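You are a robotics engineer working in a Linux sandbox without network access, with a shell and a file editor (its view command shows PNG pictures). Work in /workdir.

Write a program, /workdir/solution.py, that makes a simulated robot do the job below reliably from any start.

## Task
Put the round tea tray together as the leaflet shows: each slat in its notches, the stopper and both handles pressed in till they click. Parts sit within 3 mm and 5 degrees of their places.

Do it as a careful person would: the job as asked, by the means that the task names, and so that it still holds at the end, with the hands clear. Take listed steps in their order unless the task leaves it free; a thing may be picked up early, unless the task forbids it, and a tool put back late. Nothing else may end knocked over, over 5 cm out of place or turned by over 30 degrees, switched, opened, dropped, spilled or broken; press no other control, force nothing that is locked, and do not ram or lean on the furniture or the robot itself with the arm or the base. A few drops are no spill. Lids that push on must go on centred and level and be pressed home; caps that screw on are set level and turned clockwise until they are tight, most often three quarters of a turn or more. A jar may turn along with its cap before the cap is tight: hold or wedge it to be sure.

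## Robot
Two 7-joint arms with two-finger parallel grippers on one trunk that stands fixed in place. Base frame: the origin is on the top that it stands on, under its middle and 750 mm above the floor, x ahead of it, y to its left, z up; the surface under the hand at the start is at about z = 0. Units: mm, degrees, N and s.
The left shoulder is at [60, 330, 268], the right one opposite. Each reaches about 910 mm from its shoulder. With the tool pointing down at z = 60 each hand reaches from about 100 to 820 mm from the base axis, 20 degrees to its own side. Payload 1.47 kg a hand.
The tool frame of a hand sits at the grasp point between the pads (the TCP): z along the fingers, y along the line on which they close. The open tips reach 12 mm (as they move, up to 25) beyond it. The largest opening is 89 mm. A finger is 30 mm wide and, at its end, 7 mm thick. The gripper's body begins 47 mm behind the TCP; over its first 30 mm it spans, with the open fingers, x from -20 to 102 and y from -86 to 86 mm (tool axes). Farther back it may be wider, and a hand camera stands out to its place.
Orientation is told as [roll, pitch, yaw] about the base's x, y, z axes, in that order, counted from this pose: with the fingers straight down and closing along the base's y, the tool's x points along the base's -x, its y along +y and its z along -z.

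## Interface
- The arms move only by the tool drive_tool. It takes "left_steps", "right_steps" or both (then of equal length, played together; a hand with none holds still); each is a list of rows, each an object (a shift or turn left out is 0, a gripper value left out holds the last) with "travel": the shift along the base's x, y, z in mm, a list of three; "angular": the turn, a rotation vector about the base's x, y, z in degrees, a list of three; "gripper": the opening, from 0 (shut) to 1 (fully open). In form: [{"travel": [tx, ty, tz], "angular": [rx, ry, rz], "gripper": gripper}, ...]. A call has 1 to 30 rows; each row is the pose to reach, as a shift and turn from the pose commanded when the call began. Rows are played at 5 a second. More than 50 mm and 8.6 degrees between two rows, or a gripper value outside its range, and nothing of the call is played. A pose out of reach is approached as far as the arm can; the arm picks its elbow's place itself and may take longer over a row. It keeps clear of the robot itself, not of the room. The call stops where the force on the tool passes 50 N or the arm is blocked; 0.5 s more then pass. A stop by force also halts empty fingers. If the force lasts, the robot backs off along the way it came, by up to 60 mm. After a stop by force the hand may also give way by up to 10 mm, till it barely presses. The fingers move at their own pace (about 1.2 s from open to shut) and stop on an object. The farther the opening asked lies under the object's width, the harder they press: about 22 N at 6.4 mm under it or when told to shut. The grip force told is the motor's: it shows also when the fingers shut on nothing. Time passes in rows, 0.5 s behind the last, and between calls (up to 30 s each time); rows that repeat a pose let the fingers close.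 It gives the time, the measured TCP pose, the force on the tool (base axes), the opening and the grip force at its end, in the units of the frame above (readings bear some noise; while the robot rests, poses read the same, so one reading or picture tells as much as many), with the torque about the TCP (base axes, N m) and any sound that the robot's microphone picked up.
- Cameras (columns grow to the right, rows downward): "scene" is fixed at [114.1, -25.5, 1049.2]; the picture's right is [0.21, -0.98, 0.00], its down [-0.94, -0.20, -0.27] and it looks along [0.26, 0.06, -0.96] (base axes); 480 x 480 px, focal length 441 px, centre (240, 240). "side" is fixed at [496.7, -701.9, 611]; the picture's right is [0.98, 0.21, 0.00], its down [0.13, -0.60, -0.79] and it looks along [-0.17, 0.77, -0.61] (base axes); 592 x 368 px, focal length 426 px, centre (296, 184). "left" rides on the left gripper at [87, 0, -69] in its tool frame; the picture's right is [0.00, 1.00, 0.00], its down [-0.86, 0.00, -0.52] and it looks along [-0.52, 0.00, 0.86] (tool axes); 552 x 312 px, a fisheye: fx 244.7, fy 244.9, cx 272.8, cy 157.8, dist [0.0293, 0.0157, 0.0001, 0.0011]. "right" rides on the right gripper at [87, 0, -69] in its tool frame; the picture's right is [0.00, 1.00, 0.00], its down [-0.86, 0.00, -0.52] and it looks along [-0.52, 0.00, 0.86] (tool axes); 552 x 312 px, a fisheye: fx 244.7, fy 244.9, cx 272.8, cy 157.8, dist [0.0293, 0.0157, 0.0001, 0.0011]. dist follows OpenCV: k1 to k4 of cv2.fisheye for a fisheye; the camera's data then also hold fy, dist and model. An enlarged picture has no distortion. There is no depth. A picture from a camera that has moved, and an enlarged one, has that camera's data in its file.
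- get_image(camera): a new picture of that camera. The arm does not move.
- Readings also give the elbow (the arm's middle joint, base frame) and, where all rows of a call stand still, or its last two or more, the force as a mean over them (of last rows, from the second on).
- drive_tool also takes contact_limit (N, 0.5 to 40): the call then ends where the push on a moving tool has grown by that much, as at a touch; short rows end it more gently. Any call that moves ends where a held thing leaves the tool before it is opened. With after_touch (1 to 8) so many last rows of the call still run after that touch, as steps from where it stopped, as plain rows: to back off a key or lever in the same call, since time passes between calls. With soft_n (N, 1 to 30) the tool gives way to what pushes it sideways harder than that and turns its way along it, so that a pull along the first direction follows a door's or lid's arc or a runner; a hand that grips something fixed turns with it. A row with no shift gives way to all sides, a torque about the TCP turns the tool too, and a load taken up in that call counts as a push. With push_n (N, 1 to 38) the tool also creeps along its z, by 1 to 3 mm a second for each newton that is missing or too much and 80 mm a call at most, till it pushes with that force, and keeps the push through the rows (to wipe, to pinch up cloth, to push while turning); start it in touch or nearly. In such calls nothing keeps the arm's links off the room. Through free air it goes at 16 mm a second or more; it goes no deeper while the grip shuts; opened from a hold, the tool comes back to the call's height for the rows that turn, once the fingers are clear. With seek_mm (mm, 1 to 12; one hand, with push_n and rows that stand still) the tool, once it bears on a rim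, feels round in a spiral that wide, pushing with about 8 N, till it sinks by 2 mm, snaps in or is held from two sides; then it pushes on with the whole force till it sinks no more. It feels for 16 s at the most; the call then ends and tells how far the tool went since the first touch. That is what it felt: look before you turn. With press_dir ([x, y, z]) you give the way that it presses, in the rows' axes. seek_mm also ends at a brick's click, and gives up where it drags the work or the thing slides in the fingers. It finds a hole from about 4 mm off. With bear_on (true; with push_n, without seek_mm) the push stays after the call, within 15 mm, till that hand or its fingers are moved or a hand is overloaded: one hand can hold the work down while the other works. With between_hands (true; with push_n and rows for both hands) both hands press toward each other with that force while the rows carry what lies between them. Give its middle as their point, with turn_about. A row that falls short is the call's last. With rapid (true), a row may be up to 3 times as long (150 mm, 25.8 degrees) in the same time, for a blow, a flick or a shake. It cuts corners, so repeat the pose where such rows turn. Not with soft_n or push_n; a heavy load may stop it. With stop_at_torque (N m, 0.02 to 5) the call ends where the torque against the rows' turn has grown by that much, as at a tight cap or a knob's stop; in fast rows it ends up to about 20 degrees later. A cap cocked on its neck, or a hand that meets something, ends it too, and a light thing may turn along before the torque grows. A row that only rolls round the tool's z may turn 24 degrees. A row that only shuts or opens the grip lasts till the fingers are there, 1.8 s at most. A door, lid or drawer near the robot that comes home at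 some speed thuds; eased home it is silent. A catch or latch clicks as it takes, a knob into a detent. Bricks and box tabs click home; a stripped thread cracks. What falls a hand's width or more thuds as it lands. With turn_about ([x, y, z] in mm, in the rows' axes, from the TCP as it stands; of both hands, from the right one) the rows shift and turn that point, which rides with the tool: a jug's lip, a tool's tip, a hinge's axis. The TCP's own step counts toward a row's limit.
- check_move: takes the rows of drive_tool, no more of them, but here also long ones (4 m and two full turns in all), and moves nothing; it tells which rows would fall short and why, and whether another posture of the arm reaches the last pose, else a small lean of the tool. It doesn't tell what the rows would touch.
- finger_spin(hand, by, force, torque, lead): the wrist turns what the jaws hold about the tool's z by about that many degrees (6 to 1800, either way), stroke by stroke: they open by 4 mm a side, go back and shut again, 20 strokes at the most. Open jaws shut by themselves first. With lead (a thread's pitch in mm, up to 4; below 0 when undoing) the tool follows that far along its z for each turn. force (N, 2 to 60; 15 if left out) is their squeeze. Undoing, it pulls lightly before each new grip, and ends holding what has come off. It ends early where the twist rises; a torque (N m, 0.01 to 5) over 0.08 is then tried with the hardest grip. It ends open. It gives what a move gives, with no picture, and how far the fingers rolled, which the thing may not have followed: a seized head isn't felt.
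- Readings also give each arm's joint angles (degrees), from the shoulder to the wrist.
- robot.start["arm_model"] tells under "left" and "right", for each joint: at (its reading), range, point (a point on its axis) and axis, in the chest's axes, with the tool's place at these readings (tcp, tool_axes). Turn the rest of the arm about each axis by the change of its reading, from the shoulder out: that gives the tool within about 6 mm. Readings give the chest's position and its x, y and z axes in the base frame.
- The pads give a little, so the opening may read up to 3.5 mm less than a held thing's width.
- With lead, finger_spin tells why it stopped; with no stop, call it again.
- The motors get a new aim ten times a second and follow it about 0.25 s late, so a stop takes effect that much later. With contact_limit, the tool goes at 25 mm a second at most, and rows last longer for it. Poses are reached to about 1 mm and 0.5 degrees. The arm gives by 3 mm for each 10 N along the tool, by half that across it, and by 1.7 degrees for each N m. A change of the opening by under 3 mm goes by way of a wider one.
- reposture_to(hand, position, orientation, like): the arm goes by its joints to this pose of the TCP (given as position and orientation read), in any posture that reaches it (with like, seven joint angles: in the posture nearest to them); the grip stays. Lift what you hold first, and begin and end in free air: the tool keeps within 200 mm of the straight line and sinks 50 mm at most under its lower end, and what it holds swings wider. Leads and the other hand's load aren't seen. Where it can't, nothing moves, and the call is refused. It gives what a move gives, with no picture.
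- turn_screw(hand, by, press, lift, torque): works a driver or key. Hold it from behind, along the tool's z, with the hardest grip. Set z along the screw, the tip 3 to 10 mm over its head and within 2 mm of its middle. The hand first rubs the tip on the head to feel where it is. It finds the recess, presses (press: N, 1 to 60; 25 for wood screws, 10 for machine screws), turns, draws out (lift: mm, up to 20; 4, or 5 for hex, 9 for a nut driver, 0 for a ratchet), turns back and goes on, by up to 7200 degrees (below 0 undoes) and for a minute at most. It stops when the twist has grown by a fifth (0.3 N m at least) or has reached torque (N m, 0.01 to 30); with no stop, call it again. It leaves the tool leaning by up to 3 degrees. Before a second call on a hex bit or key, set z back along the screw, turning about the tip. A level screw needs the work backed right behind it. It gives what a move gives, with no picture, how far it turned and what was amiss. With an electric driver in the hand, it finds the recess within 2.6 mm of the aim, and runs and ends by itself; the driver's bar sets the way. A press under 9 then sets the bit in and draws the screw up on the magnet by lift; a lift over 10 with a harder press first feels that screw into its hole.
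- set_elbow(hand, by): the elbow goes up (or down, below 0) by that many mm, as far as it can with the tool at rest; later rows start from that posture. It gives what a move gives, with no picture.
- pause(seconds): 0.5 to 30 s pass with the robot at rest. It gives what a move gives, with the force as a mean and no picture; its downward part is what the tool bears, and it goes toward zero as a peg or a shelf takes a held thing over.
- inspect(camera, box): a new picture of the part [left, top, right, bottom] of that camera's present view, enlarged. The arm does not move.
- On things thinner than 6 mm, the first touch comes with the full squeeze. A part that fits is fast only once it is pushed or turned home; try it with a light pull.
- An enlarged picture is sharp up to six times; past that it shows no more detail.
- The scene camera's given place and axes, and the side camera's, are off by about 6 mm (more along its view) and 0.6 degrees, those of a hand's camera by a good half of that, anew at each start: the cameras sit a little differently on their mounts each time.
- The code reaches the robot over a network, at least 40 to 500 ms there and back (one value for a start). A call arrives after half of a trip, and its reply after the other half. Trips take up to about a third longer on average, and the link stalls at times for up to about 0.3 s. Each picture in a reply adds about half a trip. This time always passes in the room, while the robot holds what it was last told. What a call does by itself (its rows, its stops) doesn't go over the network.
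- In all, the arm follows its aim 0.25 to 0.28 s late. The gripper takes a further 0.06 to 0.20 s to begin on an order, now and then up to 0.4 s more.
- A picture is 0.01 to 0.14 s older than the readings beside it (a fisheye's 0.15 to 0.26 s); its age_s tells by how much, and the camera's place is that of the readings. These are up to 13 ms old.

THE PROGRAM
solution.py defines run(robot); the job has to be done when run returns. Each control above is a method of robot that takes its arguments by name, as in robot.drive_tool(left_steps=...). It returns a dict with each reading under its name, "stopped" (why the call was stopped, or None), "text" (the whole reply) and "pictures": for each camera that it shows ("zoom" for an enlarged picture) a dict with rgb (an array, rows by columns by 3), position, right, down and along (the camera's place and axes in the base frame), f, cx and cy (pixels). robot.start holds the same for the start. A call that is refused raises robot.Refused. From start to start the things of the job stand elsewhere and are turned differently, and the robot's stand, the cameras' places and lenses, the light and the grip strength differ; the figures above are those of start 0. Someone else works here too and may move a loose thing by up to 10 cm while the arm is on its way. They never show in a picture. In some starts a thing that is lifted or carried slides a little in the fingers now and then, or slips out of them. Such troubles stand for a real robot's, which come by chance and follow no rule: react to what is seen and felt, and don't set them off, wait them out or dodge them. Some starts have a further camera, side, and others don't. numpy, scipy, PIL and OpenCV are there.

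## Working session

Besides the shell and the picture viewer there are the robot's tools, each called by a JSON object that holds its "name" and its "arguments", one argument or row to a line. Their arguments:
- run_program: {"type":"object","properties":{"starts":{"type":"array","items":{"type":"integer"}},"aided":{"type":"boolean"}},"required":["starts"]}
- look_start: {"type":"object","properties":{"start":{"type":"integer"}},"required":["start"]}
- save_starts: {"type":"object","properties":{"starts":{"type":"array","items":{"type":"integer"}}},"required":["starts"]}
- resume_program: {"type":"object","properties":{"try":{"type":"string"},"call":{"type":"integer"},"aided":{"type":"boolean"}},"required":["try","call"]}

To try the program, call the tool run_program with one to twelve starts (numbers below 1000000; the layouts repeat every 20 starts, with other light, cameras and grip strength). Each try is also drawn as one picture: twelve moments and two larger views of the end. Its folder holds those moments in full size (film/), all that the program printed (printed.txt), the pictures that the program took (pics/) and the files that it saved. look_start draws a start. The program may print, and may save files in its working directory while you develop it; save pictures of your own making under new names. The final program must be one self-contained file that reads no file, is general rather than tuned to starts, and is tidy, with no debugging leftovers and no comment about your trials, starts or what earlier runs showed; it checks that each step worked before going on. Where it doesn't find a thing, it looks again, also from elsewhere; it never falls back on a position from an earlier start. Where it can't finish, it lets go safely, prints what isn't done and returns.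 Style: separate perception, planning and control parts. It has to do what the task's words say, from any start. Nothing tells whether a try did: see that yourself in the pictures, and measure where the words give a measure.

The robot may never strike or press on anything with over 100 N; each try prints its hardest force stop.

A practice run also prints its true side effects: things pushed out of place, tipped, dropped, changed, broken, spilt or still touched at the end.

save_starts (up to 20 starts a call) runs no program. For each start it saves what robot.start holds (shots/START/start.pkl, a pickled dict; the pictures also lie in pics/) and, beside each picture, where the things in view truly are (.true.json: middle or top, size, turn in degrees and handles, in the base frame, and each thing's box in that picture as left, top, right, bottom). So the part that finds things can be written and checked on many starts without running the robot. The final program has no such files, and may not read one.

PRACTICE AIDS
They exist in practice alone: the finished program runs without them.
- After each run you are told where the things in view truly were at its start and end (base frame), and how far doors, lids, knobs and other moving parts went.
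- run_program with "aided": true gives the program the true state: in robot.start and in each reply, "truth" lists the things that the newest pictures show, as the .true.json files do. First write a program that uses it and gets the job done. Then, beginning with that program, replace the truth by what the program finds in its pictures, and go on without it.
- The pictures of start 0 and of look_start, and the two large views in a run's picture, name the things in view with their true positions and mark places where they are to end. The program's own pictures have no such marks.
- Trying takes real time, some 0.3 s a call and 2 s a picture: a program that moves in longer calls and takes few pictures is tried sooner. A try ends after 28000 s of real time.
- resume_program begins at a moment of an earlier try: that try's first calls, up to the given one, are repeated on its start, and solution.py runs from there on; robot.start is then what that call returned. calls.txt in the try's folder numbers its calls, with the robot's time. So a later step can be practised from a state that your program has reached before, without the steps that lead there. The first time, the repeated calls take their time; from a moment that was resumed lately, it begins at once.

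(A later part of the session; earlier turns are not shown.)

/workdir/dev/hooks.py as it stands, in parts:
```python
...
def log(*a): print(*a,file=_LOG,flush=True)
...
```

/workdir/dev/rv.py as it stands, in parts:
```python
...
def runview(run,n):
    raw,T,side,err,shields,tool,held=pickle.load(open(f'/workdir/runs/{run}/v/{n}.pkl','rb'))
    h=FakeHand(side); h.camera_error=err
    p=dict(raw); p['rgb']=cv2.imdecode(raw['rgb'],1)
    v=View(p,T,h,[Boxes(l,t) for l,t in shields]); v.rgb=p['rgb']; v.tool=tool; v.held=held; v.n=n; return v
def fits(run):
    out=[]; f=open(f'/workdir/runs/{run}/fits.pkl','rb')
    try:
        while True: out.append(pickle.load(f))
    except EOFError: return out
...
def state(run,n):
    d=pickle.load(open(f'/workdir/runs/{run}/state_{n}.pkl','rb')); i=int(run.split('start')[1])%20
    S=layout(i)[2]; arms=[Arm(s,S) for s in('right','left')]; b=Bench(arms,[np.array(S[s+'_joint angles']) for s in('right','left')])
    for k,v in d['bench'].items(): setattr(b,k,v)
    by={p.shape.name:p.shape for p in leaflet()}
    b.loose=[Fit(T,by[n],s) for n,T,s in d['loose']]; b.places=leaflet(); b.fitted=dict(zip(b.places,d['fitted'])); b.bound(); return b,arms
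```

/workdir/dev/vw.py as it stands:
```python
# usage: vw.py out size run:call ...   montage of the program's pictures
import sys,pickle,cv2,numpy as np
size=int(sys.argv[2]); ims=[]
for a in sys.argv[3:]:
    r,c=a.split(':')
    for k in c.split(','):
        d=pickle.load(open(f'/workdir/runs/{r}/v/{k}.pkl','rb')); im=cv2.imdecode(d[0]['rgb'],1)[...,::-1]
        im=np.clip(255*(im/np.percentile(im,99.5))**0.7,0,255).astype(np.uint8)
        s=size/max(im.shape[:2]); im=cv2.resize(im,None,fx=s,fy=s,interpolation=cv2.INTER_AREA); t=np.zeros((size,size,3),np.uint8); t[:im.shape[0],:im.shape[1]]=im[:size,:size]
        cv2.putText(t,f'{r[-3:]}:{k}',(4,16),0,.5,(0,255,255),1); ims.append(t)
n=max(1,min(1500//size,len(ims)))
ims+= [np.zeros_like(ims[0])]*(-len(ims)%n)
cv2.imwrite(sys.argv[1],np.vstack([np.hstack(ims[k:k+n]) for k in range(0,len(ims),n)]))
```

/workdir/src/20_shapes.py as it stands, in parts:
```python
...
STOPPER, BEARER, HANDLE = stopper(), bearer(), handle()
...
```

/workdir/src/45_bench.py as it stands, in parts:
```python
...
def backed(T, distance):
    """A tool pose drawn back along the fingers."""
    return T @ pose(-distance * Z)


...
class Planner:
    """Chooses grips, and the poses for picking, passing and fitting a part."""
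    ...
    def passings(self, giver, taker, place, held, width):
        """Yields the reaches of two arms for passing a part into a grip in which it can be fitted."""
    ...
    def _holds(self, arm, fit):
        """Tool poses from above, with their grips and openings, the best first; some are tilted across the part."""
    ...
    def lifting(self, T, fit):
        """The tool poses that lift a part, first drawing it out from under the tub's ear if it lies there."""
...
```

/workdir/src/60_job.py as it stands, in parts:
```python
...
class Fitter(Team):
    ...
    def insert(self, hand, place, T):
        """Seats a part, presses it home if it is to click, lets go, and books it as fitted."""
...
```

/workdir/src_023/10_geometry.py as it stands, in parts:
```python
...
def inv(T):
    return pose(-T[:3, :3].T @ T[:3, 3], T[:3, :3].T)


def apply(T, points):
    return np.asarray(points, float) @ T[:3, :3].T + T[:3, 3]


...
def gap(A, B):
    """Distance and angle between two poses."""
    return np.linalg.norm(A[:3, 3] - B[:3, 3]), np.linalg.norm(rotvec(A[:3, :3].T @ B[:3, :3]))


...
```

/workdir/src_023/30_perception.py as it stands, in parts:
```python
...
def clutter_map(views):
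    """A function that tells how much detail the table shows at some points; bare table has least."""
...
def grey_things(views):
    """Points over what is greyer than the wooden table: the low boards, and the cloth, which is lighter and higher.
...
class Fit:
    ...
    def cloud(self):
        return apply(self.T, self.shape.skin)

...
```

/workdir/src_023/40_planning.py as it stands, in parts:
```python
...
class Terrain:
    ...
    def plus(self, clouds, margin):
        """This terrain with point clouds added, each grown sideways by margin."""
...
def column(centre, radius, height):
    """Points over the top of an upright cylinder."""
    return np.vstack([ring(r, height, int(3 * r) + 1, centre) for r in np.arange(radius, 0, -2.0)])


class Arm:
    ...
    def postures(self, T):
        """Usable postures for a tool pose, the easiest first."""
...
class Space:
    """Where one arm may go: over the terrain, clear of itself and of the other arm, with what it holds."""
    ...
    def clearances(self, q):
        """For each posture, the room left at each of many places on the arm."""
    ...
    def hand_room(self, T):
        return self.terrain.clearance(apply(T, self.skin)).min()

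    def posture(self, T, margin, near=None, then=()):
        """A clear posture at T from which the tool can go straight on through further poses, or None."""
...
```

```bash
cd /workdir && sed -n 78,135p runs/026_start501/log.txt | cut -c1-200; grep -n "stopper" runs/0[12]*_start{1,201,301,11,311,411}/log.txt | grep "grasp" | cut -c1-220; python dev/vw.py /tmp/a.png 450 026_start501:86,88
```

```text
 spot_parts [5, 11, 17, 24, 30, 36] short pale slat [554.4 202.2   5.3] yaw 70.0 pitch 0.8 roll -0.7 s 0.93 l 436 4.8s
 spot_parts [5, 11, 17, 24, 30, 36] short pale slat [275.9 383.   19.9] yaw 165.2 pitch -0.2 roll 0.7 s 0.72 l 362 4.8s
 spot_parts [5, 11, 17, 24, 30, 36] stopper [ 171.1 -210.2   11.9] yaw 91.1 pitch 2.4 roll 41.2 s 0.74 l 76 4.8s
 spot_parts [5, 11, 17, 24, 30, 36] handle [ 192.6 -355.6   16.9] yaw 138.0 pitch 0.3 roll -0.4 s 0.81 l 261 4.8s
 spot_parts [5, 11, 17, 24, 30, 36] handle [ 342.3 -248.4   30.9] yaw 179.9 pitch 1.8 roll 0.7 s 0.77 l 256 4.8s
== fill stopper[ 0.  0. 15.] [real 205 cpu 11]
== find_part   [real 205 cpu 11]
  #64 t=87 repos l   -> [309.9, 330.6, 338.1] F [0.4, 0.0, 0.5] o 89.0 g 0.1  
  #65 t=89 repos r   -> [181.3, -199.7, 95.6] F [-0.5, 0.0, -0.4] o 88.8 g 0.1  
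  #66 t=89 inspe r  {'box': [202, 74, 356, 217]}  
  #67 t=91 repos r   -> [186.0, -208.5, 96.7] F [0.5, 0.7, 0.4] o 88.8 g 0.0  
  #68 t=91 inspe r  {'box': [224, 84, 338, 199]}  
 measure_part [66, 68] stopper [ 166.4 -209.7    9.1] yaw -169.8 pitch 81.7 roll 174.0 s 0.83 l 71 0.3s
== pick stopper[ 166.4 -209.7    9.1]  stopper[ 0.  0. 15.] [real 225 cpu 11]
  #69 t=96 drive r (2, array([], dtype=float64), 0.3146067415730337)  -> [186.1, -208.5, 96.6] F [0.6, 0.9, 0.1] o 27.9 g 0.1  
  #70 t=98 repos r   -> [185.3, -209.4, 92.2] F [0.1, -0.2, 0.4] o 27.9 g 0.0  
  #71 t=98 check r (5, array([-17.9,  -0.5, -59.3]), '')  -> [185.3, -209.4, 92.2] F [0.1, -0.2, 0.4] o 27.9 g 0.0  {'every row is in reach': ''}
== grasp right T [ 167.6 -210.    33.1] yaw 4.6 pitch -16.8 roll -179.1 grip (19, 2.5625, array([23.5,  0. , -4.6])) stopper[ 166.4 -209.7    9.1]   [real 234 cpu 14]
  #72 t=98 inspe r  {'box': [226, 87, 328, 199]}  
 fit in grasp [72] stopper [ 167.3 -209.4    8.9] yaw -169.8 pitch 81.7 roll 174.0 s 0.83 l 67 from [ 166.4 -209.7    9.1] yaw -169.8 pitch 81.7 roll 174.0
 fit in grasp [66, 68, 72] stopper [ 166.5 -209.6    8.2] yaw -169.9 pitch 81.9 roll 174.1 s 0.83 l 70 from [ 166.4 -209.7    9.1] yaw -169.8 pitch 81.7 roll 174.0
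  #73 t=101 drive r (6, array([-13.7,  -0.2, -45.8]), '') {'contact_limit': 5} -> [171.6, -210.3, 47.4] F [0.1, 0.2, -0.6] o 27.9 g 0.0  
  #74 t=104 drive r (11, array([ -4. ,  -0.1, -13.4]), '') {'contact_limit': 3} -> [167.7, -209.5, 33.3] F [0.2, -0.3, 0.2] o 27.9 g 0.0  
  #75 t=106 drive r (2, array([], dtype=float64), 0.0)  -> [167.8, -209.4, 33.3] F [-0.1, 0.7, 0.5] o 18.5 g 24.8  
  #76 t=109 drive r (9, array([ 0.,  0., 64.]), '') {'contact_limit': 8} -> [167.8, -210.1, 97.4] F [-0.3, 0.2, -0.1] o 18.5 g 24.5  
== line_up right stopper[ 0.  0. 15.] [real 249 cpu 14]
== pass_over right stopper[ 0.  0. 15.] [real 249 cpu 14]
   SETBACK pass_over Misheld it cannot be fitted from this grip
   SETBACK line_up Misheld it cannot be fitted from this grip
== recover  [real 250 cpu 14]
== put_down right [real 250 cpu 14]
  #77 t=112 repos r   -> [168.2, -209.7, 320.4] F [0.5, -0.5, 0.4] o 18.5 g 24.8  
  #78 t=114 repos r   -> [481.6, -299.3, 319.8] F [0.3, 0.0, -0.7] o 18.5 g 25.0  
  #79 t=117 repos r   -> [481.7, -300.3, 97.3] F [-0.8, -0.7, 0.3] o 18.5 g 25.1  
  #80 t=119 drive r (9, array([  0.,   0., -39.]), '') {'contact_limit': 3} -> [481.6, -300.1, 58.4] F [0.3, -0.1, 0.0] o 18.5 g 24.5  
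  #81 t=124 drive r (24, array([  0.,   0., -33.]), '') {'contact_limit': 3} -> [482.3, -299.6, 33.0] F [-0.6, -0.2, 0.4] o 18.5 g 25.0 row 20 : TOUCH 
  #82 t=125 drive r (2, array([], dtype=float64), 0.3089887640449438)  -> [481.4, -300.2, 33.2] F [-0.1, -0.1, 0.4] o 27.4 g 0.1  
  #83 t=127 drive r (6, array([10.6,  0. , 22.7]), '') {'contact_limit': 6} -> [492.8, -300.1, 55.9] F [1.3, -0.3, -0.3] o 27.4 g 0.0  
  #84 t=129 drive r (4, array([ 0.,  0., 50.]), '')  -> [492.5, -299.9, 105.9] F [-0.5, 0.5, 0.9] o 27.4 g 0.1  
== find_part   [real 280 cpu 15]
  #85 t=130 repos r   -> [469.9, -300.5, 94.2] F [-0.1, -0.4, -0.1] o 27.4 g 0.1  
  #86 t=130 inspe r  {'box': [220, 81, 340, 211]}  
  #87 t=133 repos r   -> [473.4, -293.6, 94.7] F [0.0, -0.1, 0.6] o 27.4 g 0.0  
  #88 t=133 inspe r  {'box': [203, 70, 354, 221]}  
 measure_part [86, 88] stopper [ 475.3 -299.6    9.1] yaw -177.9 pitch 81.5 roll 178.8 s 0.90 l 72 0.2s
== pick stopper[ 475.3 -299.6    9.1]  stopper[ 0.  0. 15.] [real 290 cpu 15]
  #89 t=136 drive r (2, array([], dtype=float64), 0.3146067415730337)  -> [473.4, -293.7, 94.6] F [0.9, -0.5, 0.6] o 27.4 g 0.1  
  #90 t=138 repos r   -> [473.4, -293.7, 240.7] F [-0.4, 0.8, -1.0] o 27.4 g 0.0  
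  #91 t=140 repos r   -> [494.1, -299.6, 239.8] F [-0.1, -0.1, -0.4] o 27.4 g 0.1  
  #92 t=141 repos r   -> [494.3, -299.6, 92.3] F [0.9, -0.1, -0.1] o 27.4 g 0.2  
  #93 t=141 check r (5, array([-17.4,  -0.1, -59. ]), '')  -> [494.3, -299.6, 92.3] F [0.9, -0.1, -0.1] o 27.4 g 0.2  {'every row is in reach': ''}
== grasp right T [ 476.3 -299.7   33. ] yaw 0.9 pitch -16.5 roll -179.8 grip (19, 2.5625, array([23.5,  0. , -4.6])) stopper[ 475.3 -299.6    9.1]   [real 301 cpu 17]
  #94 t=141 inspe r  {'box': [225, 87, 327, 198]}  
 fit in grasp [94] stopper [ 475.4 -299.4    8.9] yaw -178.5 pitch 81.5 roll 178.8 s 0.97 l 65 from [ 475.3 -299.6    9.1] yaw -177.9 pitch 81.5 roll 178.8
 fit in grasp [86, 88, 94] stopper [ 475.2 -299.6    8.4] yaw 172.8 pitch 81.7 roll -172.2 s 0.92 l 70 from [ 475.3 -299.6    9.1] yaw -177.9 pitch 81.5 roll 178.8
  #95 t=144 drive r (6, array([-13.5,  -0. , -45.5]), '') {'contact_limit': 5} -> [479.7, -299.5, 47.1] F [0.1, 0.6, 0.7] o 27.4 g 0.1  
  #96 t=147 drive r (11, array([ -4. ,  -0. , -13.4]), '') {'contact_limit': 3} -> [476.4, -299.5, 33.8] F [0.5, 0.2, 0.2] o 27.4 g 0.1  
  #97 t=149 drive r (2, array([], dtype=float64), 0.0)  -> [476.3, -299.5, 33.8] F [-0.5, 0.3, 0.1] o 18.6 g 25.2  
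runs/014_start201/log.txt:92:== grasp right T [ 171.  -212.9   32.6] yaw 10.1 pitch -25.1 roll -169.4 grip (19, 4.0625, array([-11.9,  20.5,  -7.6])) stopper[ 167.1 -209.2    8.3]   [real 322 cpu 43]
runs/014_start201/log.txt:94: fit in grasp [69] stopper [ 167.2 -209.1    8.3] yaw -78.0 pitch -42.6 roll 101.3 s 0.97 l 65 from [ 167.1 -209.2    8.3] yaw -78.3 pitch -39.1 roll 102.2
runs/014_start201/log.txt:95: fit in grasp [64, 66, 69] stopper [ 167.1 -209.2    8.3] yaw -78.8 pitch -39.9 roll 101.3 s 0.87 l 69 from [ 167.1 -209.2    8.3] yaw -78.3 pitch -39.1 roll 102.2
runs/014_start201/log.txt:124:== grasp left T [155.9  59.2  31.6] yaw -76.6 pitch 12.6 roll 159.0 grip (19, 2.5625, array([11.8, 20.4, -4.6])) stopper[147.6  58.1   9.2]   [real 401 cpu 51]
runs/014_start201/log.txt:126: fit in grasp [89] stopper [147.8  58.7   9.1] yaw 3.3 pitch 4.3 roll 101.1 s 0.78 l 79 from [147.6  58.1   9.2] yaw 2.8 pitch 9.0 roll 100.9
runs/014_start201/log.txt:127: fit in grasp [82, 85, 89] stopper [147.7  58.3   9. ] yaw 0.8 pitch 18.0 roll 101.6 s 0.75 l 78 from [147.6  58.1   9.2] yaw 2.8 pitch 9.0 roll 100.9
runs/014_start201/log.txt:155:== grasp right T [126.3 -83.4  32.1] yaw -5.3 pitch -16.7 roll 167.0 grip (19, 2.5625, array([ 0. , 23.5, -4.6])) stopper[124.9 -88.5   8.7]   [real 483 cpu 63]
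runs/014_start201/log.txt:157: fit in grasp [108] stopper [125.1 -88.6   8.7] yaw -91.3 pitch 14.2 roll 99.5 s 0.95 l 70 from [124.9 -88.5   8.7] yaw -91.6 pitch 12.4 roll 97.9
runs/014_start201/log.txt:158: fit in grasp [103, 105, 108] stopper [124.8 -88.6   8.4] yaw -91.6 pitch 14.2 roll 98.8 s 0.82 l 72 from [124.9 -88.5   8.7] yaw -91.6 pitch 12.4 roll 97.9
runs/014_start201/log.txt:188:== grasp right T [150.9  61.7  34. ] yaw 87.5 pitch -24.6 roll 174.9 grip (19, 4.0625, array([ 0. , 23.7, -7.6])) stopper[152.9  58.5   9.4]   [real 556 cpu 70]
runs/014_start201/log.txt:190: fit in grasp [129] stopper [153.3  59.4   9.3] yaw 0.4 pitch -0.1 roll 99.5 s 0.99 l 64 from [152.9  58.5   9.4] yaw -0.4 pitch 4.7 roll 100.3
runs/014_start201/log.txt:191: fit in grasp [122, 124, 129] stopper [153.   58.6   9. ] yaw -0.7 pitch 5.5 roll 100.0 s 0.79 l 73 from [152.9  58.5   9.4] yaw -0.4 pitch 4.7 roll 100.3
runs/014_start201/log.txt:220:== grasp left T [159.7  58.6  32.1] yaw -83.0 pitch 13.6 roll 162.2 grip (19, 2.5625, array([11.8, 20.4, -4.6])) stopper[152.6  58.1   9.2]   [real 650 cpu 85]
runs/014_start201/log.txt:222: fit in grasp [149] stopper [152.9  58.2   9.2] yaw -0.6 pitch 5.2 roll 98.2 s 0.79 l 77 from [152.6  58.1   9.2] yaw -2.8 pitch 12.2 roll 100.4
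runs/014_start201/log.txt:223: fit in grasp [143, 145, 149] stopper [152.7  58.3   9.1] yaw -2.8 pitch 11.2 roll 100.8 s 0.73 l 78 from [152.6  58.1   9.2] yaw -2.8 pitch 12.2 roll 100.4
runs/021_start301/log.txt:93:== grasp right T [ 167.7 -210.2   33. ] yaw 4.1 pitch -16.1 roll -179.2 grip (19, 2.5625, array([23.5,  0. , -4.6])) stopper[ 166.8 -209.9    9. ]   [real 381 cpu 51]
runs/021_start301/log.txt:95: fit in grasp [70] stopper [ 167.4 -209.7    8.9] yaw -176.6 pitch 81.8 roll -179.4 s 0.89 l 68 from [ 166.8 -209.9    9. ] yaw -171.3 pitch 81.1 roll 175.1
runs/021_start301/log.txt:96: fit in grasp [65, 67, 70] stopper [ 166.9 -209.8    8.4] yaw -167.7 pitch 81.3 roll 171.6 s 0.89 l 70 from [ 166.8 -209.9    9. ] yaw -171.3 pitch 81.1 roll 175.1
runs/021_start301/log.txt:123:== grasp right T [ 206.2 -110.8   30.6] yaw 91.8 pitch 8.9 roll -168.6 grip (19, 0.0, array([ 19.8,   0. , -15. ])) stopper[ 202.6 -122.8    9.1]   [real 443 cpu 57]
runs/021_start301/log.txt:125: fit in grasp [88] stopper [ 202.5 -122.4    9.2] yaw -37.4 pitch 72.4 roll 129.8 s 0.89 l 70 from [ 202.6 -122.8    9.1] yaw -35.7 pitch 75.5 roll 128.4
runs/021_start301/log.txt:126: fit in grasp [82, 84, 88] stopper [ 202.5 -122.8    8.6] yaw -32.9 pitch 73.7 roll 125.5 s 0.86 l 73 from [ 202.6 -122.8    9.1] yaw -35.7 pitch 75.5 roll 128.4
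runs/021_start311/log.txt:93:== grasp right T [ 337.7 -329.4   30.6] yaw 87.9 pitch 9.4 roll -168.5 grip (19, 0.0, array([ 19.8,   0. , -15. ])) stopper[ 333.4 -340.8    9. ]   [real 330 cpu 43]
runs/021_start311/log.txt:95: fit in grasp [70] stopper [ 333.9 -341.3    9.1] yaw -37.7 pitch 73.5 roll 125.0 s 0.75 l 70 from [ 333.4 -340.8    9. ] yaw -41.0 pitch 75.2 roll 129.9
runs/021_start311/log.txt:96: fit in grasp [65, 67, 70] stopper [ 333.8 -341.3    8.6] yaw -33.7 pitch 72.6 roll 123.0 s 0.69 l 74 from [ 333.4 -340.8    9. ] yaw -41.0 pitch 75.2 roll 129.9
runs/021_start311/log.txt:115:== grasp right T [ 325.8 -339.6   31.8] yaw 80.3 pitch -14.6 roll 161.1 grip (19, 2.5625, array([20.4, 11.8, -4.6])) stopper[ 333.3 -340.9    9. ]   [real 385 cpu 48]
runs/021_start311/log.txt:117: fit in grasp [83] stopper [ 333.5 -340.7    9.1] yaw -37.3 pitch 74.2 roll 125.9 s 0.84 l 70 from [ 333.3 -340.9    9. ] yaw -39.7 pitch 75.4 roll 128.9
runs/021_start311/log.txt:118: fit in grasp [78, 80, 83] stopper [ 333.6 -341.2    8.6] yaw -36.7 pitch 74.0 roll 126.0 s 0.71 l 73 from [ 333.3 -340.9    9. ] yaw -39.7 pitch 75.4 roll 128.9
runs/021_start311/log.txt:147:== grasp left T [233.5 128.3  31. ] yaw -93.4 pitch -12.1 roll 168.4 grip (19, 0.0, array([ 19.8,   0. , -15. ])) stopper[228.9 118.    8.9]   [real 462 cpu 55]
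runs/021_start311/log.txt:149: fit in grasp [103] stopper [229.  118.    8.8] yaw -43.0 pitch 73.4 roll 130.8 s 0.82 l 72 from [228.9 118.    8.9] yaw -49.1 pitch 73.3 roll 136.9
runs/021_start311/log.txt:150: fit in grasp [98, 100, 103] stopper [228.9 118.    8.8] yaw -48.0 pitch 73.0 roll 135.9 s 0.80 l 74 from [228.9 118.    8.9] yaw -49.1 pitch 73.3 roll 136.9
runs/023_start411/log.txt:93:== grasp right T [ 338.4 -342.7   32.1] yaw 82.2 pitch 34.2 roll -166.3 grip (19, 2.5625, array([23.5,  0. , -2.4])) stopper[ 333.7 -341.     9. ]   [real 324 cpu 40]
runs/023_start411/log.txt:95: fit in grasp [70] stopper [ 334.1 -341.3    8.9] yaw -32.6 pitch 77.0 roll 122.5 s 0.74 l 77 from [ 333.7 -341.     9. ] yaw -41.8 pitch 75.0 roll 130.8
runs/023_start411/log.txt:96: fit in grasp [64, 66, 70] stopper [ 333.8 -341.1    7.6] yaw -36.5 pitch 74.3 roll 125.9 s 0.77 l 76 from [ 333.7 -341.     9. ] yaw -41.8 pitch 75.0 roll 130.8
runs/023_start411/log.txt:124:== grasp left T [170.1  62.9  31.3] yaw -1.3 pitch -10.3 roll 179.7 grip (19, 0.0, array([ 19.8,   0. , -15. ])) stopper[181.4  62.5   9.1]   [real 387 cpu 46]
runs/023_start411/log.txt:126: fit in grasp [89] stopper [181.2  62.3   8.9] yaw 11.2 pitch 78.9 roll 168.0 s 0.84 l 72 from [181.4  62.5   9.1] yaw 0.1 pitch 79.7 roll 178.5
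runs/023_start411/log.txt:127: fit in grasp [84, 86, 89] stopper [181.4  62.4   9.1] yaw -6.7 pitch 79.5 roll -174.7 s 0.84 l 74 from [181.4  62.5   9.1] yaw 0.1 pitch 79.7 roll 178.5grep: runs/0[12]*_start1/log.txt: No such file or directory
grep: runs/0[12]*_start11/log.txt: No such file or directory
```

View /tmp/a.png

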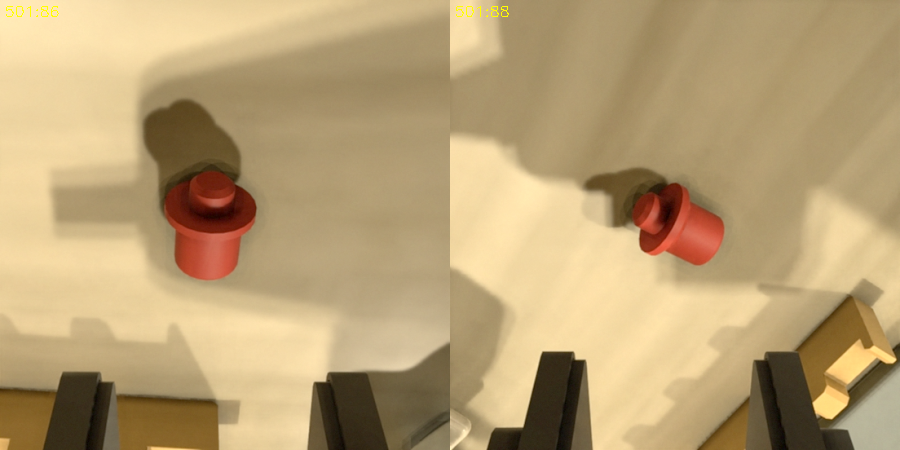

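```bash
cd /workdir && cat dev/rv.py; cat dev/t_why.py | head -40; ls runs/026_start501
```

```text
from env import *
def runview(run,n):
    raw,T,side,err,shields,tool,held=pickle.load(open(f'/workdir/runs/{run}/v/{n}.pkl','rb'))
    h=FakeHand(side); h.camera_error=err
    p=dict(raw); p['rgb']=cv2.imdecode(raw['rgb'],1)
    v=View(p,T,h,[Boxes(l,t) for l,t in shields]); v.rgb=p['rgb']; v.tool=tool; v.held=held; v.n=n; return v
def fits(run):
    out=[]; f=open(f'/workdir/runs/{run}/fits.pkl','rb')
    try:
        while True: out.append(pickle.load(f))
    except EOFError: return out
def dots(v,px,size=500,cols=None):
    im=np.ascontiguousarray(np.clip(255*(v.rgb[...,::-1]/np.percentile(v.rgb,99.5))**0.7,0,255).astype(np.uint8))
    for k,P in enumerate(px):
        for u in P: cv2.circle(im,tuple(int(round(x*8)) for x in u),9,[(0,0,255),(255,0,0),(0,255,0)][k],-1,cv2.LINE_AA,3)
    s=size/max(im.shape[:2]); im=cv2.resize(im,None,fx=s,fy=s,interpolation=cv2.INTER_AREA); t=np.zeros((size,size,3),np.uint8); t[:im.shape[0],:im.shape[1]]=im[:size,:size]
    cv2.putText(t,str(v.n),(4,16),0,.5,(0,255,255),1); return t
def mont(ims,n=3,fn='/tmp/a.png'):
    ims=list(ims); ims+=[np.zeros_like(ims[0])]*(-len(ims)%n); cv2.imwrite(fn,np.vstack([np.hstack(ims[k:k+n]) for k in range(0,len(ims),n)]))
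def state(run,n):
    d=pickle.load(open(f'/workdir/runs/{run}/state_{n}.pkl','rb')); i=int(run.split('start')[1])%20
    S=layout(i)[2]; arms=[Arm(s,S) for s in('right','left')]; b=Bench(arms,[np.array(S[s+'_joint angles']) for s in('right','left')])
    for k,v in d['bench'].items(): setattr(b,k,v)
    by={p.shape.name:p.shape for p in leaflet()}
    b.loose=[Fit(T,by[n],s) for n,T,s in d['loose']]; b.places=leaflet(); b.fitted=dict(zip(b.places,d['fitted'])); b.bound(); return b,arms
from t_plan import *
import collections
i=int(sys.argv[1]); kind=sys.argv[2]
b,arms=scene(i)
places=[p for p in leaflet() if p.shape.kind==kind]
f=min((f for f in b.loose if f.shape.kind==kind),key=lambda f:min(np.linalg.norm((f.T[:3,3]-a.shoulder)[:2]) for a in arms))
print(f.T.round(2),b.tub[:3,3])
P=Planner(b,f); place=places[-1]
for arm,partner in (arms,arms[::-1]):
    ground=P.ground.plus([column(f.T[:2,3],60,max(f.cloud[:,2].min()-1.5,0))],2)
    for grip in f.shape.grips:
      for roll in ((0,) if kind=='stopper' else (0,10,-10,18,-18)):
        pads=pose((tip_reach(grip.width)-2)*Z); T=f.T@grip.T@pads@spin(roll*X)@inv(pads)
        if T[2,2]>=-0.69: continue
        o=grip.width+9; sp,cl=Space(arm,P.air,o),Space(arm,ground,o)
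        hover=backed(T,max((64-apply(T,sp.skin)[:,2].min())/-T[2,2],45))
        Q=arm.postures(hover); Q2=arm.postures(T)
        print(round(arm.shoulder[1]),grip.width,round(grip.cost,1),roll,'z',T[:3,2].round(2),'x',T[:3,0].round(1),'room %.1f'%cl.hand_room(T),'hover %.0f'%sp.hand_room(hover),len(Q),len(Q2),len(Q) and sp.clearances(Q).min(1).max().round(),len(Q2) and sp.clearances(Q2)[:,len(sp.skin):].min(1).max().round(),sp.posture(hover,4,then=[T]) is not None)
calls.txt
film
film.png
fits.pkl
log.txt
pics
printed.txt
solution.py
state_63.pkl
v
```

```bash
cd /workdir/dev && cat >> rv.py <<'EOF'
def full_state(run,n):
    b,arms=state(run,n); log=open(f'/workdir/runs/{run}/log.txt').read()
    ov=[runview(run,int(k)) for k in re.search(r'spot_parts \[([\d, ]+)\]',log).group(1).split(',')]
    b.clutter,b.greys=clutter_map(ov),grey_things(ov); return b,arms
def lastfit(run,name,view):
    return [f for f in fits(run) if f[0]==name and view in f[1]][0]
def why(b,arms,f,place,rolls=(0,),limit=40,widths=None):
    P=Planner(b,f)
    for arm in arms:
        ground=P.ground.plus([column(f.T[:2,3],60,max(f.cloud[:,2].min()-1.5,0))],2); k=0
        for T,grip,o in P._holds(arm,f):
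            if o<grip.width+8.9 or (widths and grip.width not in widths) or round(gap(T,f.T@grip.T)[1]) not in rolls: continue
            k+=1
            if k>limit: break
            sp,cl=Space(arm,P.air,o),Space(arm,ground,o)
            hover=backed(T,max((64-apply(T,sp.skin)[:,2].min())/-T[2,2],45)); Q=arm.postures(hover)
            ok=sp.posture(hover,4,then=[T,*P.lifting(T,f)]) is not None
            print(round(arm.shoulder[1]),grip.width,round(grip.cost,1),grip.T[:3,3].round(),'z',T[:3,2].round(2),'x',T[:3,0].round(1),'room %.1f'%cl.hand_room(T),'hover %.0f'%sp.hand_room(hover),len(Q),len(Q) and sp.clearances(Q).min(1).max().round(),ok,
                  ok and ('fits' if grip.fits and P.fits_in(arm,place,grip) else 'pass' if any(P.passings(arm,arms[arm is arms[0]],place,inv(grip.T),grip.width)) else '-'))
EOF
cat > /tmp/t1.py <<'EOF'
import sys; sys.path.insert(0,'/workdir/dev')
from rv import *
run='026_start501'; b,arms=full_state(run,63)
f=[x for x in b.loose if x.shape is STOPPER][0]
for v in (66,86):
    f.T=lastfit(run,'measure_part',v)[3]; print(f.T.round(2))
    why(b,arms[:1],f,b.places[0],rolls=(0,))
EOF
python /tmp/t1.py
```

```text
[[  -0.14   -0.08   -0.99  166.42]
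 [  -0.03    1.     -0.07 -209.71]
 [   0.99    0.02   -0.14    9.12]
 [   0.      0.      0.      1.  ]]
-330 19 0.0 [ 20.   0. -15.] z [ 0.14  0.03 -0.99] x [1.  0.1 0.1] room 4.0 hover 8 0 0 False False
-330 19 0.0 [ 20.   0. -15.] z [ 0.14  0.03 -0.99] x [-1.  -0.1 -0.1] room 4.0 hover 8 0 0 False False
-330 19 0.0 [ 17.  10. -15.] z [ 0.16 -0.48 -0.86] x [1.  0.1 0.1] room -5.2 hover -610 5 -610.0 False False
-330 19 0.0 [ 17. -10. -15.] z [ 0.09  0.52 -0.85] x [1.  0.1 0.1] room -93.7 hover -47 0 0 False False
-330 19 0.0 [ 17.  10. -15.] z [ 0.16 -0.48 -0.86] x [-1.  -0.1 -0.1] room -5.2 hover -610 5 -610.0 False False
-330 19 0.0 [ 17. -10. -15.] z [ 0.09  0.52 -0.85] x [-1.  -0.1 -0.1] room -132.1 hover -62 0 0 False FalseTraceback (most recent call last):
  File "/tmp/t1.py", line 7, in <module>
    why(b,arms[:1],f,b.places[0],rolls=(0,))
    ~~~^^^^^^^^^^^^^^^^^^^^^^^^^^^^^^^^^^^^^
  File "/workdir/dev/rv.py", line 44, in why
    ok and ('fits' if grip.fits and P.fits_in(arm,place,grip) else 'pass' if any(P.passings(arm,arms[arm is arms[0]],place,inv(grip.T),grip.width)) else '-'))
                                                                                                ~~~~^^^^^^^^^^^^^^^^
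IndexError: list index out of range
```

```bash
cd /workdir/dev && sed -i 's/^def why(b,arms,f,place,rolls=(0,),limit=40,widths=None):/def why(b,arms,f,place,rolls=(0,),limit=40,widths=None,only=(0,1)):/; s/^    for arm in arms:$/    for arm in [arms[k] for k in only]:/' rv.py && sed -i 's/why(b,arms\[:1\],f,b.places\[0\],rolls=(0,))/why(b,arms,f,b.places[0],rolls=(0,),only=(0,))/' /tmp/t1.py && python /tmp/t1.py
```

```text
[[  -0.14   -0.08   -0.99  166.42]
 [  -0.03    1.     -0.07 -209.71]
 [   0.99    0.02   -0.14    9.12]
 [   0.      0.      0.      1.  ]]
-330 19 0.0 [ 20.   0. -15.] z [ 0.14  0.03 -0.99] x [1.  0.1 0.1] room 4.0 hover 8 0 0 False False
-330 19 0.0 [ 20.   0. -15.] z [ 0.14  0.03 -0.99] x [-1.  -0.1 -0.1] room 4.0 hover 8 0 0 False False
-330 19 0.0 [ 17.  10. -15.] z [ 0.16 -0.48 -0.86] x [1.  0.1 0.1] room -5.2 hover -610 5 -610.0 False False
-330 19 0.0 [ 17. -10. -15.] z [ 0.09  0.52 -0.85] x [1.  0.1 0.1] room -93.7 hover -47 0 0 False False
-330 19 0.0 [ 17.  10. -15.] z [ 0.16 -0.48 -0.86] x [-1.  -0.1 -0.1] room -5.2 hover -610 5 -610.0 False False
-330 19 0.0 [ 17. -10. -15.] z [ 0.09  0.52 -0.85] x [-1.  -0.1 -0.1] room -132.1 hover -62 0 0 False False
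-330 19 2.6 [24.  0. -5.] z [-0.29 -0.01 -0.96] x [ 1.   0.1 -0.3] room 4.7 hover 8 5 8.0 True -
-330 19 2.6 [24.  0. -5.] z [-0.29 -0.01 -0.96] x [-1.  -0.1  0.3] room 4.7 hover 8 2 8.0 False False
-330 19 2.6 [ 20. -12.  -5.] z [-0.34  0.44 -0.83] x [ 0.9  0.3 -0.2] room -4.9 hover 8 5 8.0 False False
-330 19 2.6 [20. 12. -5.] z [-0.27 -0.46 -0.84] x [ 1.  -0.1 -0.2] room -4.4 hover 8 5 8.0 True -
-330 19 2.6 [24.  0. -2.] z [ 0.55  0.05 -0.84] x [0.8 0.1 0.5] room -113.6 hover -81 0 0 False False
-330 19 2.6 [20. 12. -5.] z [-0.27 -0.46 -0.84] x [-1.   0.1  0.2] room -4.4 hover 8 5 8.0 True -
-330 19 2.6 [24.  0. -2.] z [ 0.55  0.05 -0.84] x [-0.8 -0.1 -0.5] room -113.6 hover -81 0 0 False False
-330 19 2.6 [ 20. -12.  -5.] z [-0.34  0.44 -0.83] x [-0.9 -0.3  0.2] room -95.2 hover -22 3 -22.0 False False
-330 19 4.1 [24.  0. -8.] z [-0.45 -0.02 -0.89] x [ 0.9  0.1 -0.5] room 4.4 hover 8 5 8.0 True -
-330 19 2.6 [20. 12. -2.] z [ 0.56 -0.4  -0.72] x [0.8 0.3 0.5] room -698.3 hover -727 5 -727.0 False False
-330 19 4.1 [24.  0. -8.] z [-0.45 -0.02 -0.89] x [-0.9 -0.1  0.5] room 4.4 hover 8 2 8.0 True -
-330 19 2.6 [ 20. -12.  -2.] z [ 0.49  0.5  -0.71] x [ 0.9 -0.2  0.5] room -155.4 hover -120 0 0 False False
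-330 19 2.6 [20. 12. -2.] z [ 0.56 -0.4  -0.72] x [-0.8 -0.3 -0.5] room -698.3 hover -727 5 -727.0 False False
-330 19 2.6 [ 20. -12.  -2.] z [ 0.49  0.5  -0.71] x [-0.9  0.2 -0.5] room -156.9 hover -120 0 0 False False
-330 19 4.1 [ 21. -12.  -8.] z [-0.5   0.39 -0.78] x [ 0.9  0.4 -0.4] room -5.2 hover 8 5 8.0 True -
-330 19 4.1 [21. 12. -8.] z [-0.43 -0.43 -0.79] x [ 0.9 -0.2 -0.4] room -4.7 hover 8 5 8.0 True -
-330 19 4.1 [21. 12. -8.] z [-0.43 -0.43 -0.79] x [-0.9  0.2  0.4] room -4.7 hover 8 5 8.0 True -
-330 19 4.1 [24.  0.  1.] z [ 0.68  0.06 -0.73] x [0.7 0.  0.7] room -127.5 hover -87 0 0 False False
-330 19 4.1 [ 21. -12.  -8.] z [-0.5   0.39 -0.78] x [-0.9 -0.4  0.4] room -77.8 hover 8 4 8.0 False False
-330 19 4.1 [24.  0.  1.] z [ 0.68  0.06 -0.73] x [-0.7 -0.  -0.7] room -132.9 hover -86 0 0 False False
-330 19 6.1 [ 23.   0. -12.] z [-0.6  -0.03 -0.8 ] x [ 0.8  0.1 -0.6] room -10.0 hover 8 5 8.0 True -
-330 19 6.1 [ 23.   0. -12.] z [-0.6  -0.03 -0.8 ] x [-0.8 -0.1  0.6] room 4.4 hover 8 0 0 False False
-330 19 6.1 [ 20. -11. -12.] z [-0.64  0.32 -0.7 ] x [ 0.8  0.4 -0.5] room -15.5 hover 8 5 8.0 True -
-330 19 6.1 [ 20.  11. -12.] z [-0.58 -0.39 -0.71] x [ 0.8 -0.3 -0.5] room -8.6 hover 8 5 8.0 True -
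-330 19 6.1 [ 20.  11. -12.] z [-0.58 -0.39 -0.71] x [-0.8  0.3  0.5] room -4.8 hover 8 5 8.0 True -
-330 19 6.1 [ 20. -11. -12.] z [-0.64  0.32 -0.7 ] x [-0.8 -0.4  0.5] room -5.2 hover 8 5 8.0 True -
[[  -0.15   -0.02   -0.99  475.27]
 [  -0.01    1.     -0.02 -299.63]
 [   0.99    0.     -0.15    9.09]
 [   0.      0.      0.      1.  ]]
-330 19 0.0 [ 20.   0. -15.] z [ 0.15  0.01 -0.99] x [1.  0.  0.1] room 4.2 hover 8 5 8.0 False False
-330 19 0.0 [ 20.   0. -15.] z [ 0.15  0.01 -0.99] x [-1.  -0.  -0.1] room 4.2 hover 8 0 0 False False
-330 19 0.0 [ 17.  10. -15.] z [ 0.14 -0.5  -0.86] x [1.  0.  0.1] room -241.5 hover -175 5 -175.0 False False
-330 19 0.0 [ 17. -10. -15.] z [ 0.12  0.5  -0.85] x [1.  0.  0.1] room -5.5 hover 8 5 8.0 True pass
-330 19 0.0 [ 17.  10. -15.] z [ 0.14 -0.5  -0.86] x [-1.  -0.  -0.1] room -241.5 hover -175 5 -175.0 False False
-330 19 0.0 [ 17. -10. -15.] z [ 0.12  0.5  -0.85] x [-1.  -0.  -0.1] room -5.5 hover 8 5 8.0 True pass
-330 19 2.6 [24.  0. -5.] z [-0.28 -0.   -0.96] x [ 1.   0.  -0.3] room 5.0 hover 8 5 8.0 True -
-330 19 2.6 [24.  0. -5.] z [-0.28 -0.   -0.96] x [-1.  -0.   0.3] room 5.0 hover 8 0 0 False False
-330 19 2.6 [ 20. -12.  -5.] z [-0.31  0.45 -0.84] x [ 0.9  0.2 -0.2] room -4.6 hover 8 5 8.0 True -
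-330 19 2.6 [24.  0. -2.] z [ 0.55  0.01 -0.83] x [0.8 0.  0.6] room 3.6 hover 8 0 0 False False
-330 19 2.6 [20. 12. -5.] z [-0.29 -0.46 -0.84] x [ 1.  -0.2 -0.2] room -244.6 hover -188 5 -188.0 False False
-330 19 2.6 [20. 12. -5.] z [-0.29 -0.46 -0.84] x [-1.   0.2  0.2] room -244.6 hover -188 4 -188.0 False False
-330 19 4.1 [24.  0. -8.] z [-0.45 -0.   -0.9 ] x [ 0.9  0.  -0.4] room 4.7 hover 8 5 8.0 True -
-330 19 2.6 [ 20. -12.  -5.] z [-0.31  0.45 -0.84] x [-0.9 -0.2  0.2] room -4.6 hover 8 4 8.0 True -
-330 19 2.6 [24.  0. -2.] z [ 0.55  0.01 -0.83] x [-0.8 -0.  -0.6] room 3.6 hover 8 0 0 False False
-330 19 2.6 [20. 12. -2.] z [ 0.54 -0.44 -0.71] x [0.8 0.2 0.5] room -172.4 hover -83 5 -83.0 False False
-330 19 2.6 [ 20. -12.  -2.] z [ 0.53  0.46 -0.71] x [ 0.8 -0.2  0.5] room -6.1 hover 8 5 8.0 True -
-330 19 4.1 [24.  0. -8.] z [-0.45 -0.   -0.9 ] x [-0.9 -0.   0.4] room 4.7 hover 8 0 0 False False
-330 19 4.1 [ 21. -12.  -8.] z [-0.47  0.4  -0.79] x [ 0.9  0.3 -0.4] room -5.0 hover 8 5 -100.0 False False
-330 19 4.1 [21. 12. -8.] z [-0.46 -0.41 -0.79] x [ 0.9 -0.3 -0.4] room -247.8 hover -190 5 -190.0 False False
-330 19 2.6 [ 20. -12.  -2.] z [ 0.53  0.46 -0.71] x [-0.8  0.2 -0.5] room -6.1 hover 8 5 8.0 True -
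-330 19 2.6 [20. 12. -2.] z [ 0.54 -0.44 -0.71] x [-0.8 -0.2 -0.5] room -172.4 hover 8 5 8.0 True -
-330 19 4.1 [24.  0.  1.] z [ 0.69  0.01 -0.73] x [0.7 0.  0.7] room 3.9 hover 8 0 0 False False
-330 19 4.1 [21. 12. -8.] z [-0.46 -0.41 -0.79] x [-0.9  0.3  0.4] room -247.8 hover -190 3 -190.0 False False
-330 19 4.1 [ 21. -12.  -8.] z [-0.47  0.4  -0.79] x [-0.9 -0.3  0.4] room -5.0 hover 8 3 -100.0 False False
-330 19 4.1 [24.  0.  1.] z [ 0.69  0.01 -0.73] x [-0.7 -0.  -0.7] room -5.9 hover 8 0 0 False False
-330 19 6.1 [ 23.   0. -12.] z [-0.59 -0.01 -0.8 ] x [ 0.8  0.  -0.6] room 4.6 hover -159 5 -159.0 False False
-330 19 6.1 [ 23.   0. -12.] z [-0.59 -0.01 -0.8 ] x [-0.8 -0.   0.6] room 4.6 hover -159 0 0 False False
-330 19 6.1 [ 20. -11. -12.] z [-0.61  0.35 -0.71] x [ 0.8  0.4 -0.5] room -5.0 hover -293 5 -293.0 False False
-330 19 6.1 [ 20.  11. -12.] z [-0.6  -0.36 -0.71] x [ 0.8 -0.3 -0.5] room -252.0 hover -293 5 -293.0 False False
-330 19 6.1 [ 20.  11. -12.] z [-0.6  -0.36 -0.71] x [-0.8  0.3  0.5] room -252.0 hover -221 3 -221.0 False False
-330 19 6.1 [ 20. -11. -12.] z [-0.61  0.35 -0.71] x [-0.8 -0.4  0.5] room -5.0 hover -221 3 -221.0 False False
```

```bash
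cd /workdir && n=$(grep -n "slipped" runs/026_start503/log.txt | head -1 | cut -d: -f1); sed -n "$((n-22)),$((n+110))p" runs/026_start503/log.txt | grep -v "repos\|inspe" | cut -c1-220
```

```text
 measure_part [354, 356] short pale slat [403.4 295.4  16.8] yaw 178.5 pitch -0.2 roll -0.5 s 0.77 l 413 0.1s
== pick short pale slat[403.4 295.4  16.8]  short pale slat[-69.   0.  35.] [real 1198 cpu 28]
  #357 t=560 drive l (2, array([], dtype=float64), 0.24719101123595505)  -> [404.8, 293.2, 122.7] F [0.0, -0.7, -0.1] o 22.0 g 0.1  
  #359 t=562 check l (4, array([  0.2,   0.4, -47.4]), '')  -> [403.5, 294.7, 88.7] F [-0.4, -0.1, -0.6] o 22.0 g 0.1  {'every row is in reach': ''}
== grasp left T [403.3 295.2  41.6] yaw -1.5 pitch 0.2 roll -179.5 grip (13, 0.0, array([ 0. ,  0. , 24.7])) short pale slat[403.4 295.4  16.8]   [real 1203 cpu 28]
 fit in grasp [360] short pale slat [403.6 295.8  16.8] yaw 178.6 pitch -0.5 roll -0.5 s 0.85 l 391 from [403.4 295.4  16.8] yaw 178.5 pitch -0.2 roll -0.5
 fit in grasp [354, 356, 360] short pale slat [403.3 295.7  16.5] yaw 178.6 pitch -0.4 roll -0.4 s 0.81 l 405 from [403.4 295.4  16.8] yaw 178.5 pitch -0.2 roll -0.5
  #361 t=564 drive l (5, array([  0.1,   0.6, -33.8]), '') {'contact_limit': 5} -> [402.6, 294.7, 54.8] F [0.0, -0.1, -0.2] o 22.0 g 0.2  
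  #362 t=567 drive l (11, array([  0.1,   0.1, -14. ]), '') {'contact_limit': 3} -> [403.4, 295.9, 42.4] F [-0.2, -0.4, 0.3] o 22.0 g 0.1  
  #363 t=569 drive l (2, array([], dtype=float64), 0.0)  -> [403.3, 295.9, 42.4] F [-0.4, -0.3, 0.6] o 13.1 g 27.4  
  #364 t=571 drive l (8, array([0., 0., 9.]), '') {'contact_limit': 8} -> [403.8, 295.0, 50.7] F [-0.6, 0.0, -0.5] o 13.1 g 28.4  
  #365 t=574 drive l (7, array([ 0. ,  0. , 45.4]), '') {'contact_limit': 8} -> [403.9, 295.3, 96.0] F [-0.1, 0.3, -0.7] o 12.4 g 27.7  
== line_up left short pale slat[-69.   0.  35.] [real 1224 cpu 28]
      TEXT stopped (left hand): the held thing left the tool; the commanded pose is now the measured one
  #367 t=577 drive l (2, array([], dtype=float64), 0.0)  -> [187.7, 3.0, 96.9] F [0.1, 0.8, 0.4] o 0.1 g 22.2  
   SETBACK line_up Dropped it slipped out of the fingers
== recover  [real 1230 cpu 28]
== find_part   [real 1230 cpu 28]
== survey  [real 1230 cpu 28]
 spot_parts [370, 372, 374, 377, 379, 381] short pale slat [ 305.1 -256.1   18.7] yaw 156.8 pitch -3.8 roll -0.3 s 0.43 l 418 2.1s
 spot_parts [370, 372, 374, 377, 379, 381] handle [ 306.9 -255.4   21.4] yaw 54.8 pitch -2.8 roll 1.9 s 0.42 l 216 2.1s
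 measure_part [384, 386] None 0.1s
== survey  [real 1279 cpu 33]
 spot_parts [388, 390, 392, 395, 397, 399] handle [ 317.  -271.9   28. ] yaw 3.0 pitch 0.5 roll -0.4 s 0.68 l 254 1.3s
 spot_parts [388, 390, 392, 395, 397, 399] handle [ 298.3 -241.    31.5] yaw 1.5 pitch 0.3 roll -0.1 s 0.68 l 278 1.3s
 spot_parts [388, 390, 392, 395, 397, 399] short pale slat [274.7 -38.7  47.9] yaw 85.4 pitch 7.9 roll 89.9 s 0.62 l 476 0.5s
 measure_part [402, 404] short pale slat [275.5 -28.9  41.5] yaw 87.6 pitch 0.3 roll 91.2 s 0.72 l 313 0.1s
== pick short pale slat[275.5 -28.9  41.5]  short pale slat[-69.   0.  35.] [real 1323 cpu 36]
  #405 t=627 drive r (2, array([], dtype=float64), 0.2690445084921021)  -> [279.6, -38.3, 156.0] F [-0.9, -0.3, 0.5] o 24.2 g 0.1  
  #407 t=629 check r (3, array([  6. , -22.2, -38.7]), '')  -> [268.1, 30.2, 108.4] F [-0.3, 0.2, -0.4] o 24.2 g 0.1  {'every row is in reach': ''}
== grasp right T [273.7   7.5  69.7] yaw 88.3 pitch -29.7 roll 171.4 grip (14, 2.875, array([36.6, 28.2,  0. ])) short pale slat[275.5 -28.9  41.5]   [real 1330 cpu 37]
 fit in grasp [408] short pale slat [271.5 -25.   41.7] yaw 89.0 pitch -0.0 roll 91.3 s 0.42 l 268 from [275.5 -28.9  41.5] yaw 87.6 pitch 0.3 roll 91.2
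   SETBACK grasp Setback it has moved
   SETBACK pick Setback it has moved
== recover  [real 1333 cpu 37]
== find_part   [real 1333 cpu 37]
 measure_part [410, 412] short pale slat [275.3 -27.8  41.2] yaw 87.8 pitch -0.2 roll 92.3 s 0.65 l 332 0.1s
== pick short pale slat[275.3 -27.8  41.2]  short pale slat[-69.   0.  35.] [real 1342 cpu 38]
  #413 t=636 drive r (2, array([], dtype=float64), 0.22072990175052903)  -> [280.3, -28.4, 150.1] F [0.8, -0.4, -0.6] o 19.8 g 0.0  
  #414 t=638 drive r (2, array([], dtype=float64), 0.22072990175052903)  -> [280.3, -28.4, 150.1] F [0.5, -0.5, -0.4] o 19.8 g 0.0  
  #415 t=641 drive r (2, array([], dtype=float64), 0.23228476519244615)  -> [280.3, -28.4, 150.1] F [1.2, 0.2, 0.6] o 19.8 g 0.1  
  #417 t=643 check r (3, array([ 11.8, -11.7, -41.8]), '')  -> [256.3, -50.3, 109.0] F [-0.2, 0.0, -1.0] o 19.8 g 0.0  {'every row is in reach': ''}
== grasp right T [268.  -62.3  67.4] yaw 88.4 pitch -15.2 roll 164.4 grip (14, 1.1875, array([-34.6,  26.9,   0. ])) short pale slat[275.3 -27.8  41.2]   [real 1357 cpu 41]
 fit in grasp [418] short pale slat [270.8 -34.2  40.8] yaw 87.3 pitch -0.4 roll 92.0 s 0.36 l 352 from [275.3 -27.8  41.2] yaw 87.8 pitch -0.2 roll 92.3
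   SETBACK grasp Setback it has moved
   SETBACK pick Setback it has moved
== recover  [real 1359 cpu 41]
== find_part   [real 1359 cpu 41]
 measure_part [420, 422] short pale slat [274.3 -26.8  37.7] yaw 87.8 pitch -0.4 roll 91.1 s 0.69 l 162 0.1s
== pick short pale slat[274.3 -26.8  37.7]  short pale slat[-69.   0.  35.] [real 1369 cpu 41]
== drag short pale slat[274.3 -26.8  37.7]  [real 1370 cpu 42]
== slide short pale slat[274.3 -26.8  37.7]   [real 1370 cpu 42]
  #423 t=650 drive r (2, array([], dtype=float64), 0.0)  -> [279.9, -27.7, 149.4] F [0.0, 0.2, 1.0] o 0.0 g 22.4  
  #425 t=653 drive r (3, array([  0.,   0., -10.]), '') {'contact_limit': 3} -> [275.1, 7.4, 77.9] F [0.8, -0.4, 0.0] o 0.0 g 22.6  
  #426 t=656 drive r (14, array([  0.,   0., -15.]), '') {'contact_limit': 3} -> [276.3, 7.0, 66.3] F [0.0, 0.2, -0.1] o 0.0 g 23.3 row 12 : TOUCH 
  #427 t=659 drive r (12, array([18. , -0.7, -0. ]), '') {'push_n': 4} -> [293.5, 7.0, 66.4] F [-1.2, 0.8, 4.0] o 0.0 g 22.1  
  #428 t=661 drive r (5, array([ 0.,  0., 50.]), '')  -> [295.0, 6.2, 114.8] F [-0.6, 0.2, -0.4] o 0.0 g 22.8  
   SETBACK pick Setback it lay too close to something to be gripped
== recover  [real 1402 cpu 42]
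== find_part   [real 1403 cpu 42]
 measure_part [430, 432] short pale slat [277.6 -36.1  38.2] yaw 88.4 pitch 2.3 roll -1.2 s 0.61 l 264 0.1s
== pick short pale slat[277.6 -36.1  38.2]  short pale slat[-69.   0.  35.] [real 1413 cpu 43]
== drag short pale slat[277.6 -36.1  38.2]  [real 1414 cpu 43]
== slide short pale slat[277.6 -36.1  38.2]   [real 1414 cpu 43]
  #433 t=668 drive r (2, array([], dtype=float64), 0.0)  -> [287.8, -27.7, 146.9] F [0.5, -0.4, 0.2] o 0.0 g 22.7  
  #435 t=672 drive r (3, array([  0.,   0., -10.]), '') {'contact_limit': 3} -> [278.3, -0.9, 81.6] F [-0.4, 0.6, 0.0] o 0.0 g 22.7  
  #436 t=675 drive r (14, array([  0.,   0., -15.]), '') {'contact_limit': 3} -> [278.6, -1.5, 66.3] F [0.4, -0.9, -0.8] o 0.0 g 23.0 row 14 : TOUCH 
  #437 t=678 drive r (12, array([18. , -0.5, -0. ]), '') {'push_n': 4} -> [292.0, -1.2, 66.9] F [-2.5, 0.2, 0.6] o 0.0 g 23.0  
  #438 t=680 drive r (5, array([ 0.,  0., 50.]), '')  -> [295.3, -2.1, 115.7] F [0.0, -0.2, -0.1] o 0.0 g 22.9  
```

```bash
cd /workdir && grep -n "#366 \|#358 " runs/026_start503/log.txt | cut -c1-250; python dev/vw.py /tmp/a.png 400 026_start503:360,388,390,397,402,404,410,420,430
```

```text
581:  #358 t=562 repos l   -> [403.5, 294.7, 88.7] F [-0.4, -0.1, -0.6] o 22.0 g 0.1  
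593:  #366 t=576 repos l   -> [187.4, 2.9, 96.9] F [-0.3, 0.7, -0.2] o 0.1 g 22.6 stopped : the held thing left the tool {'stopped (left hand)': 'the held thing left the tool; the commanded pose is now the measured one'}
```

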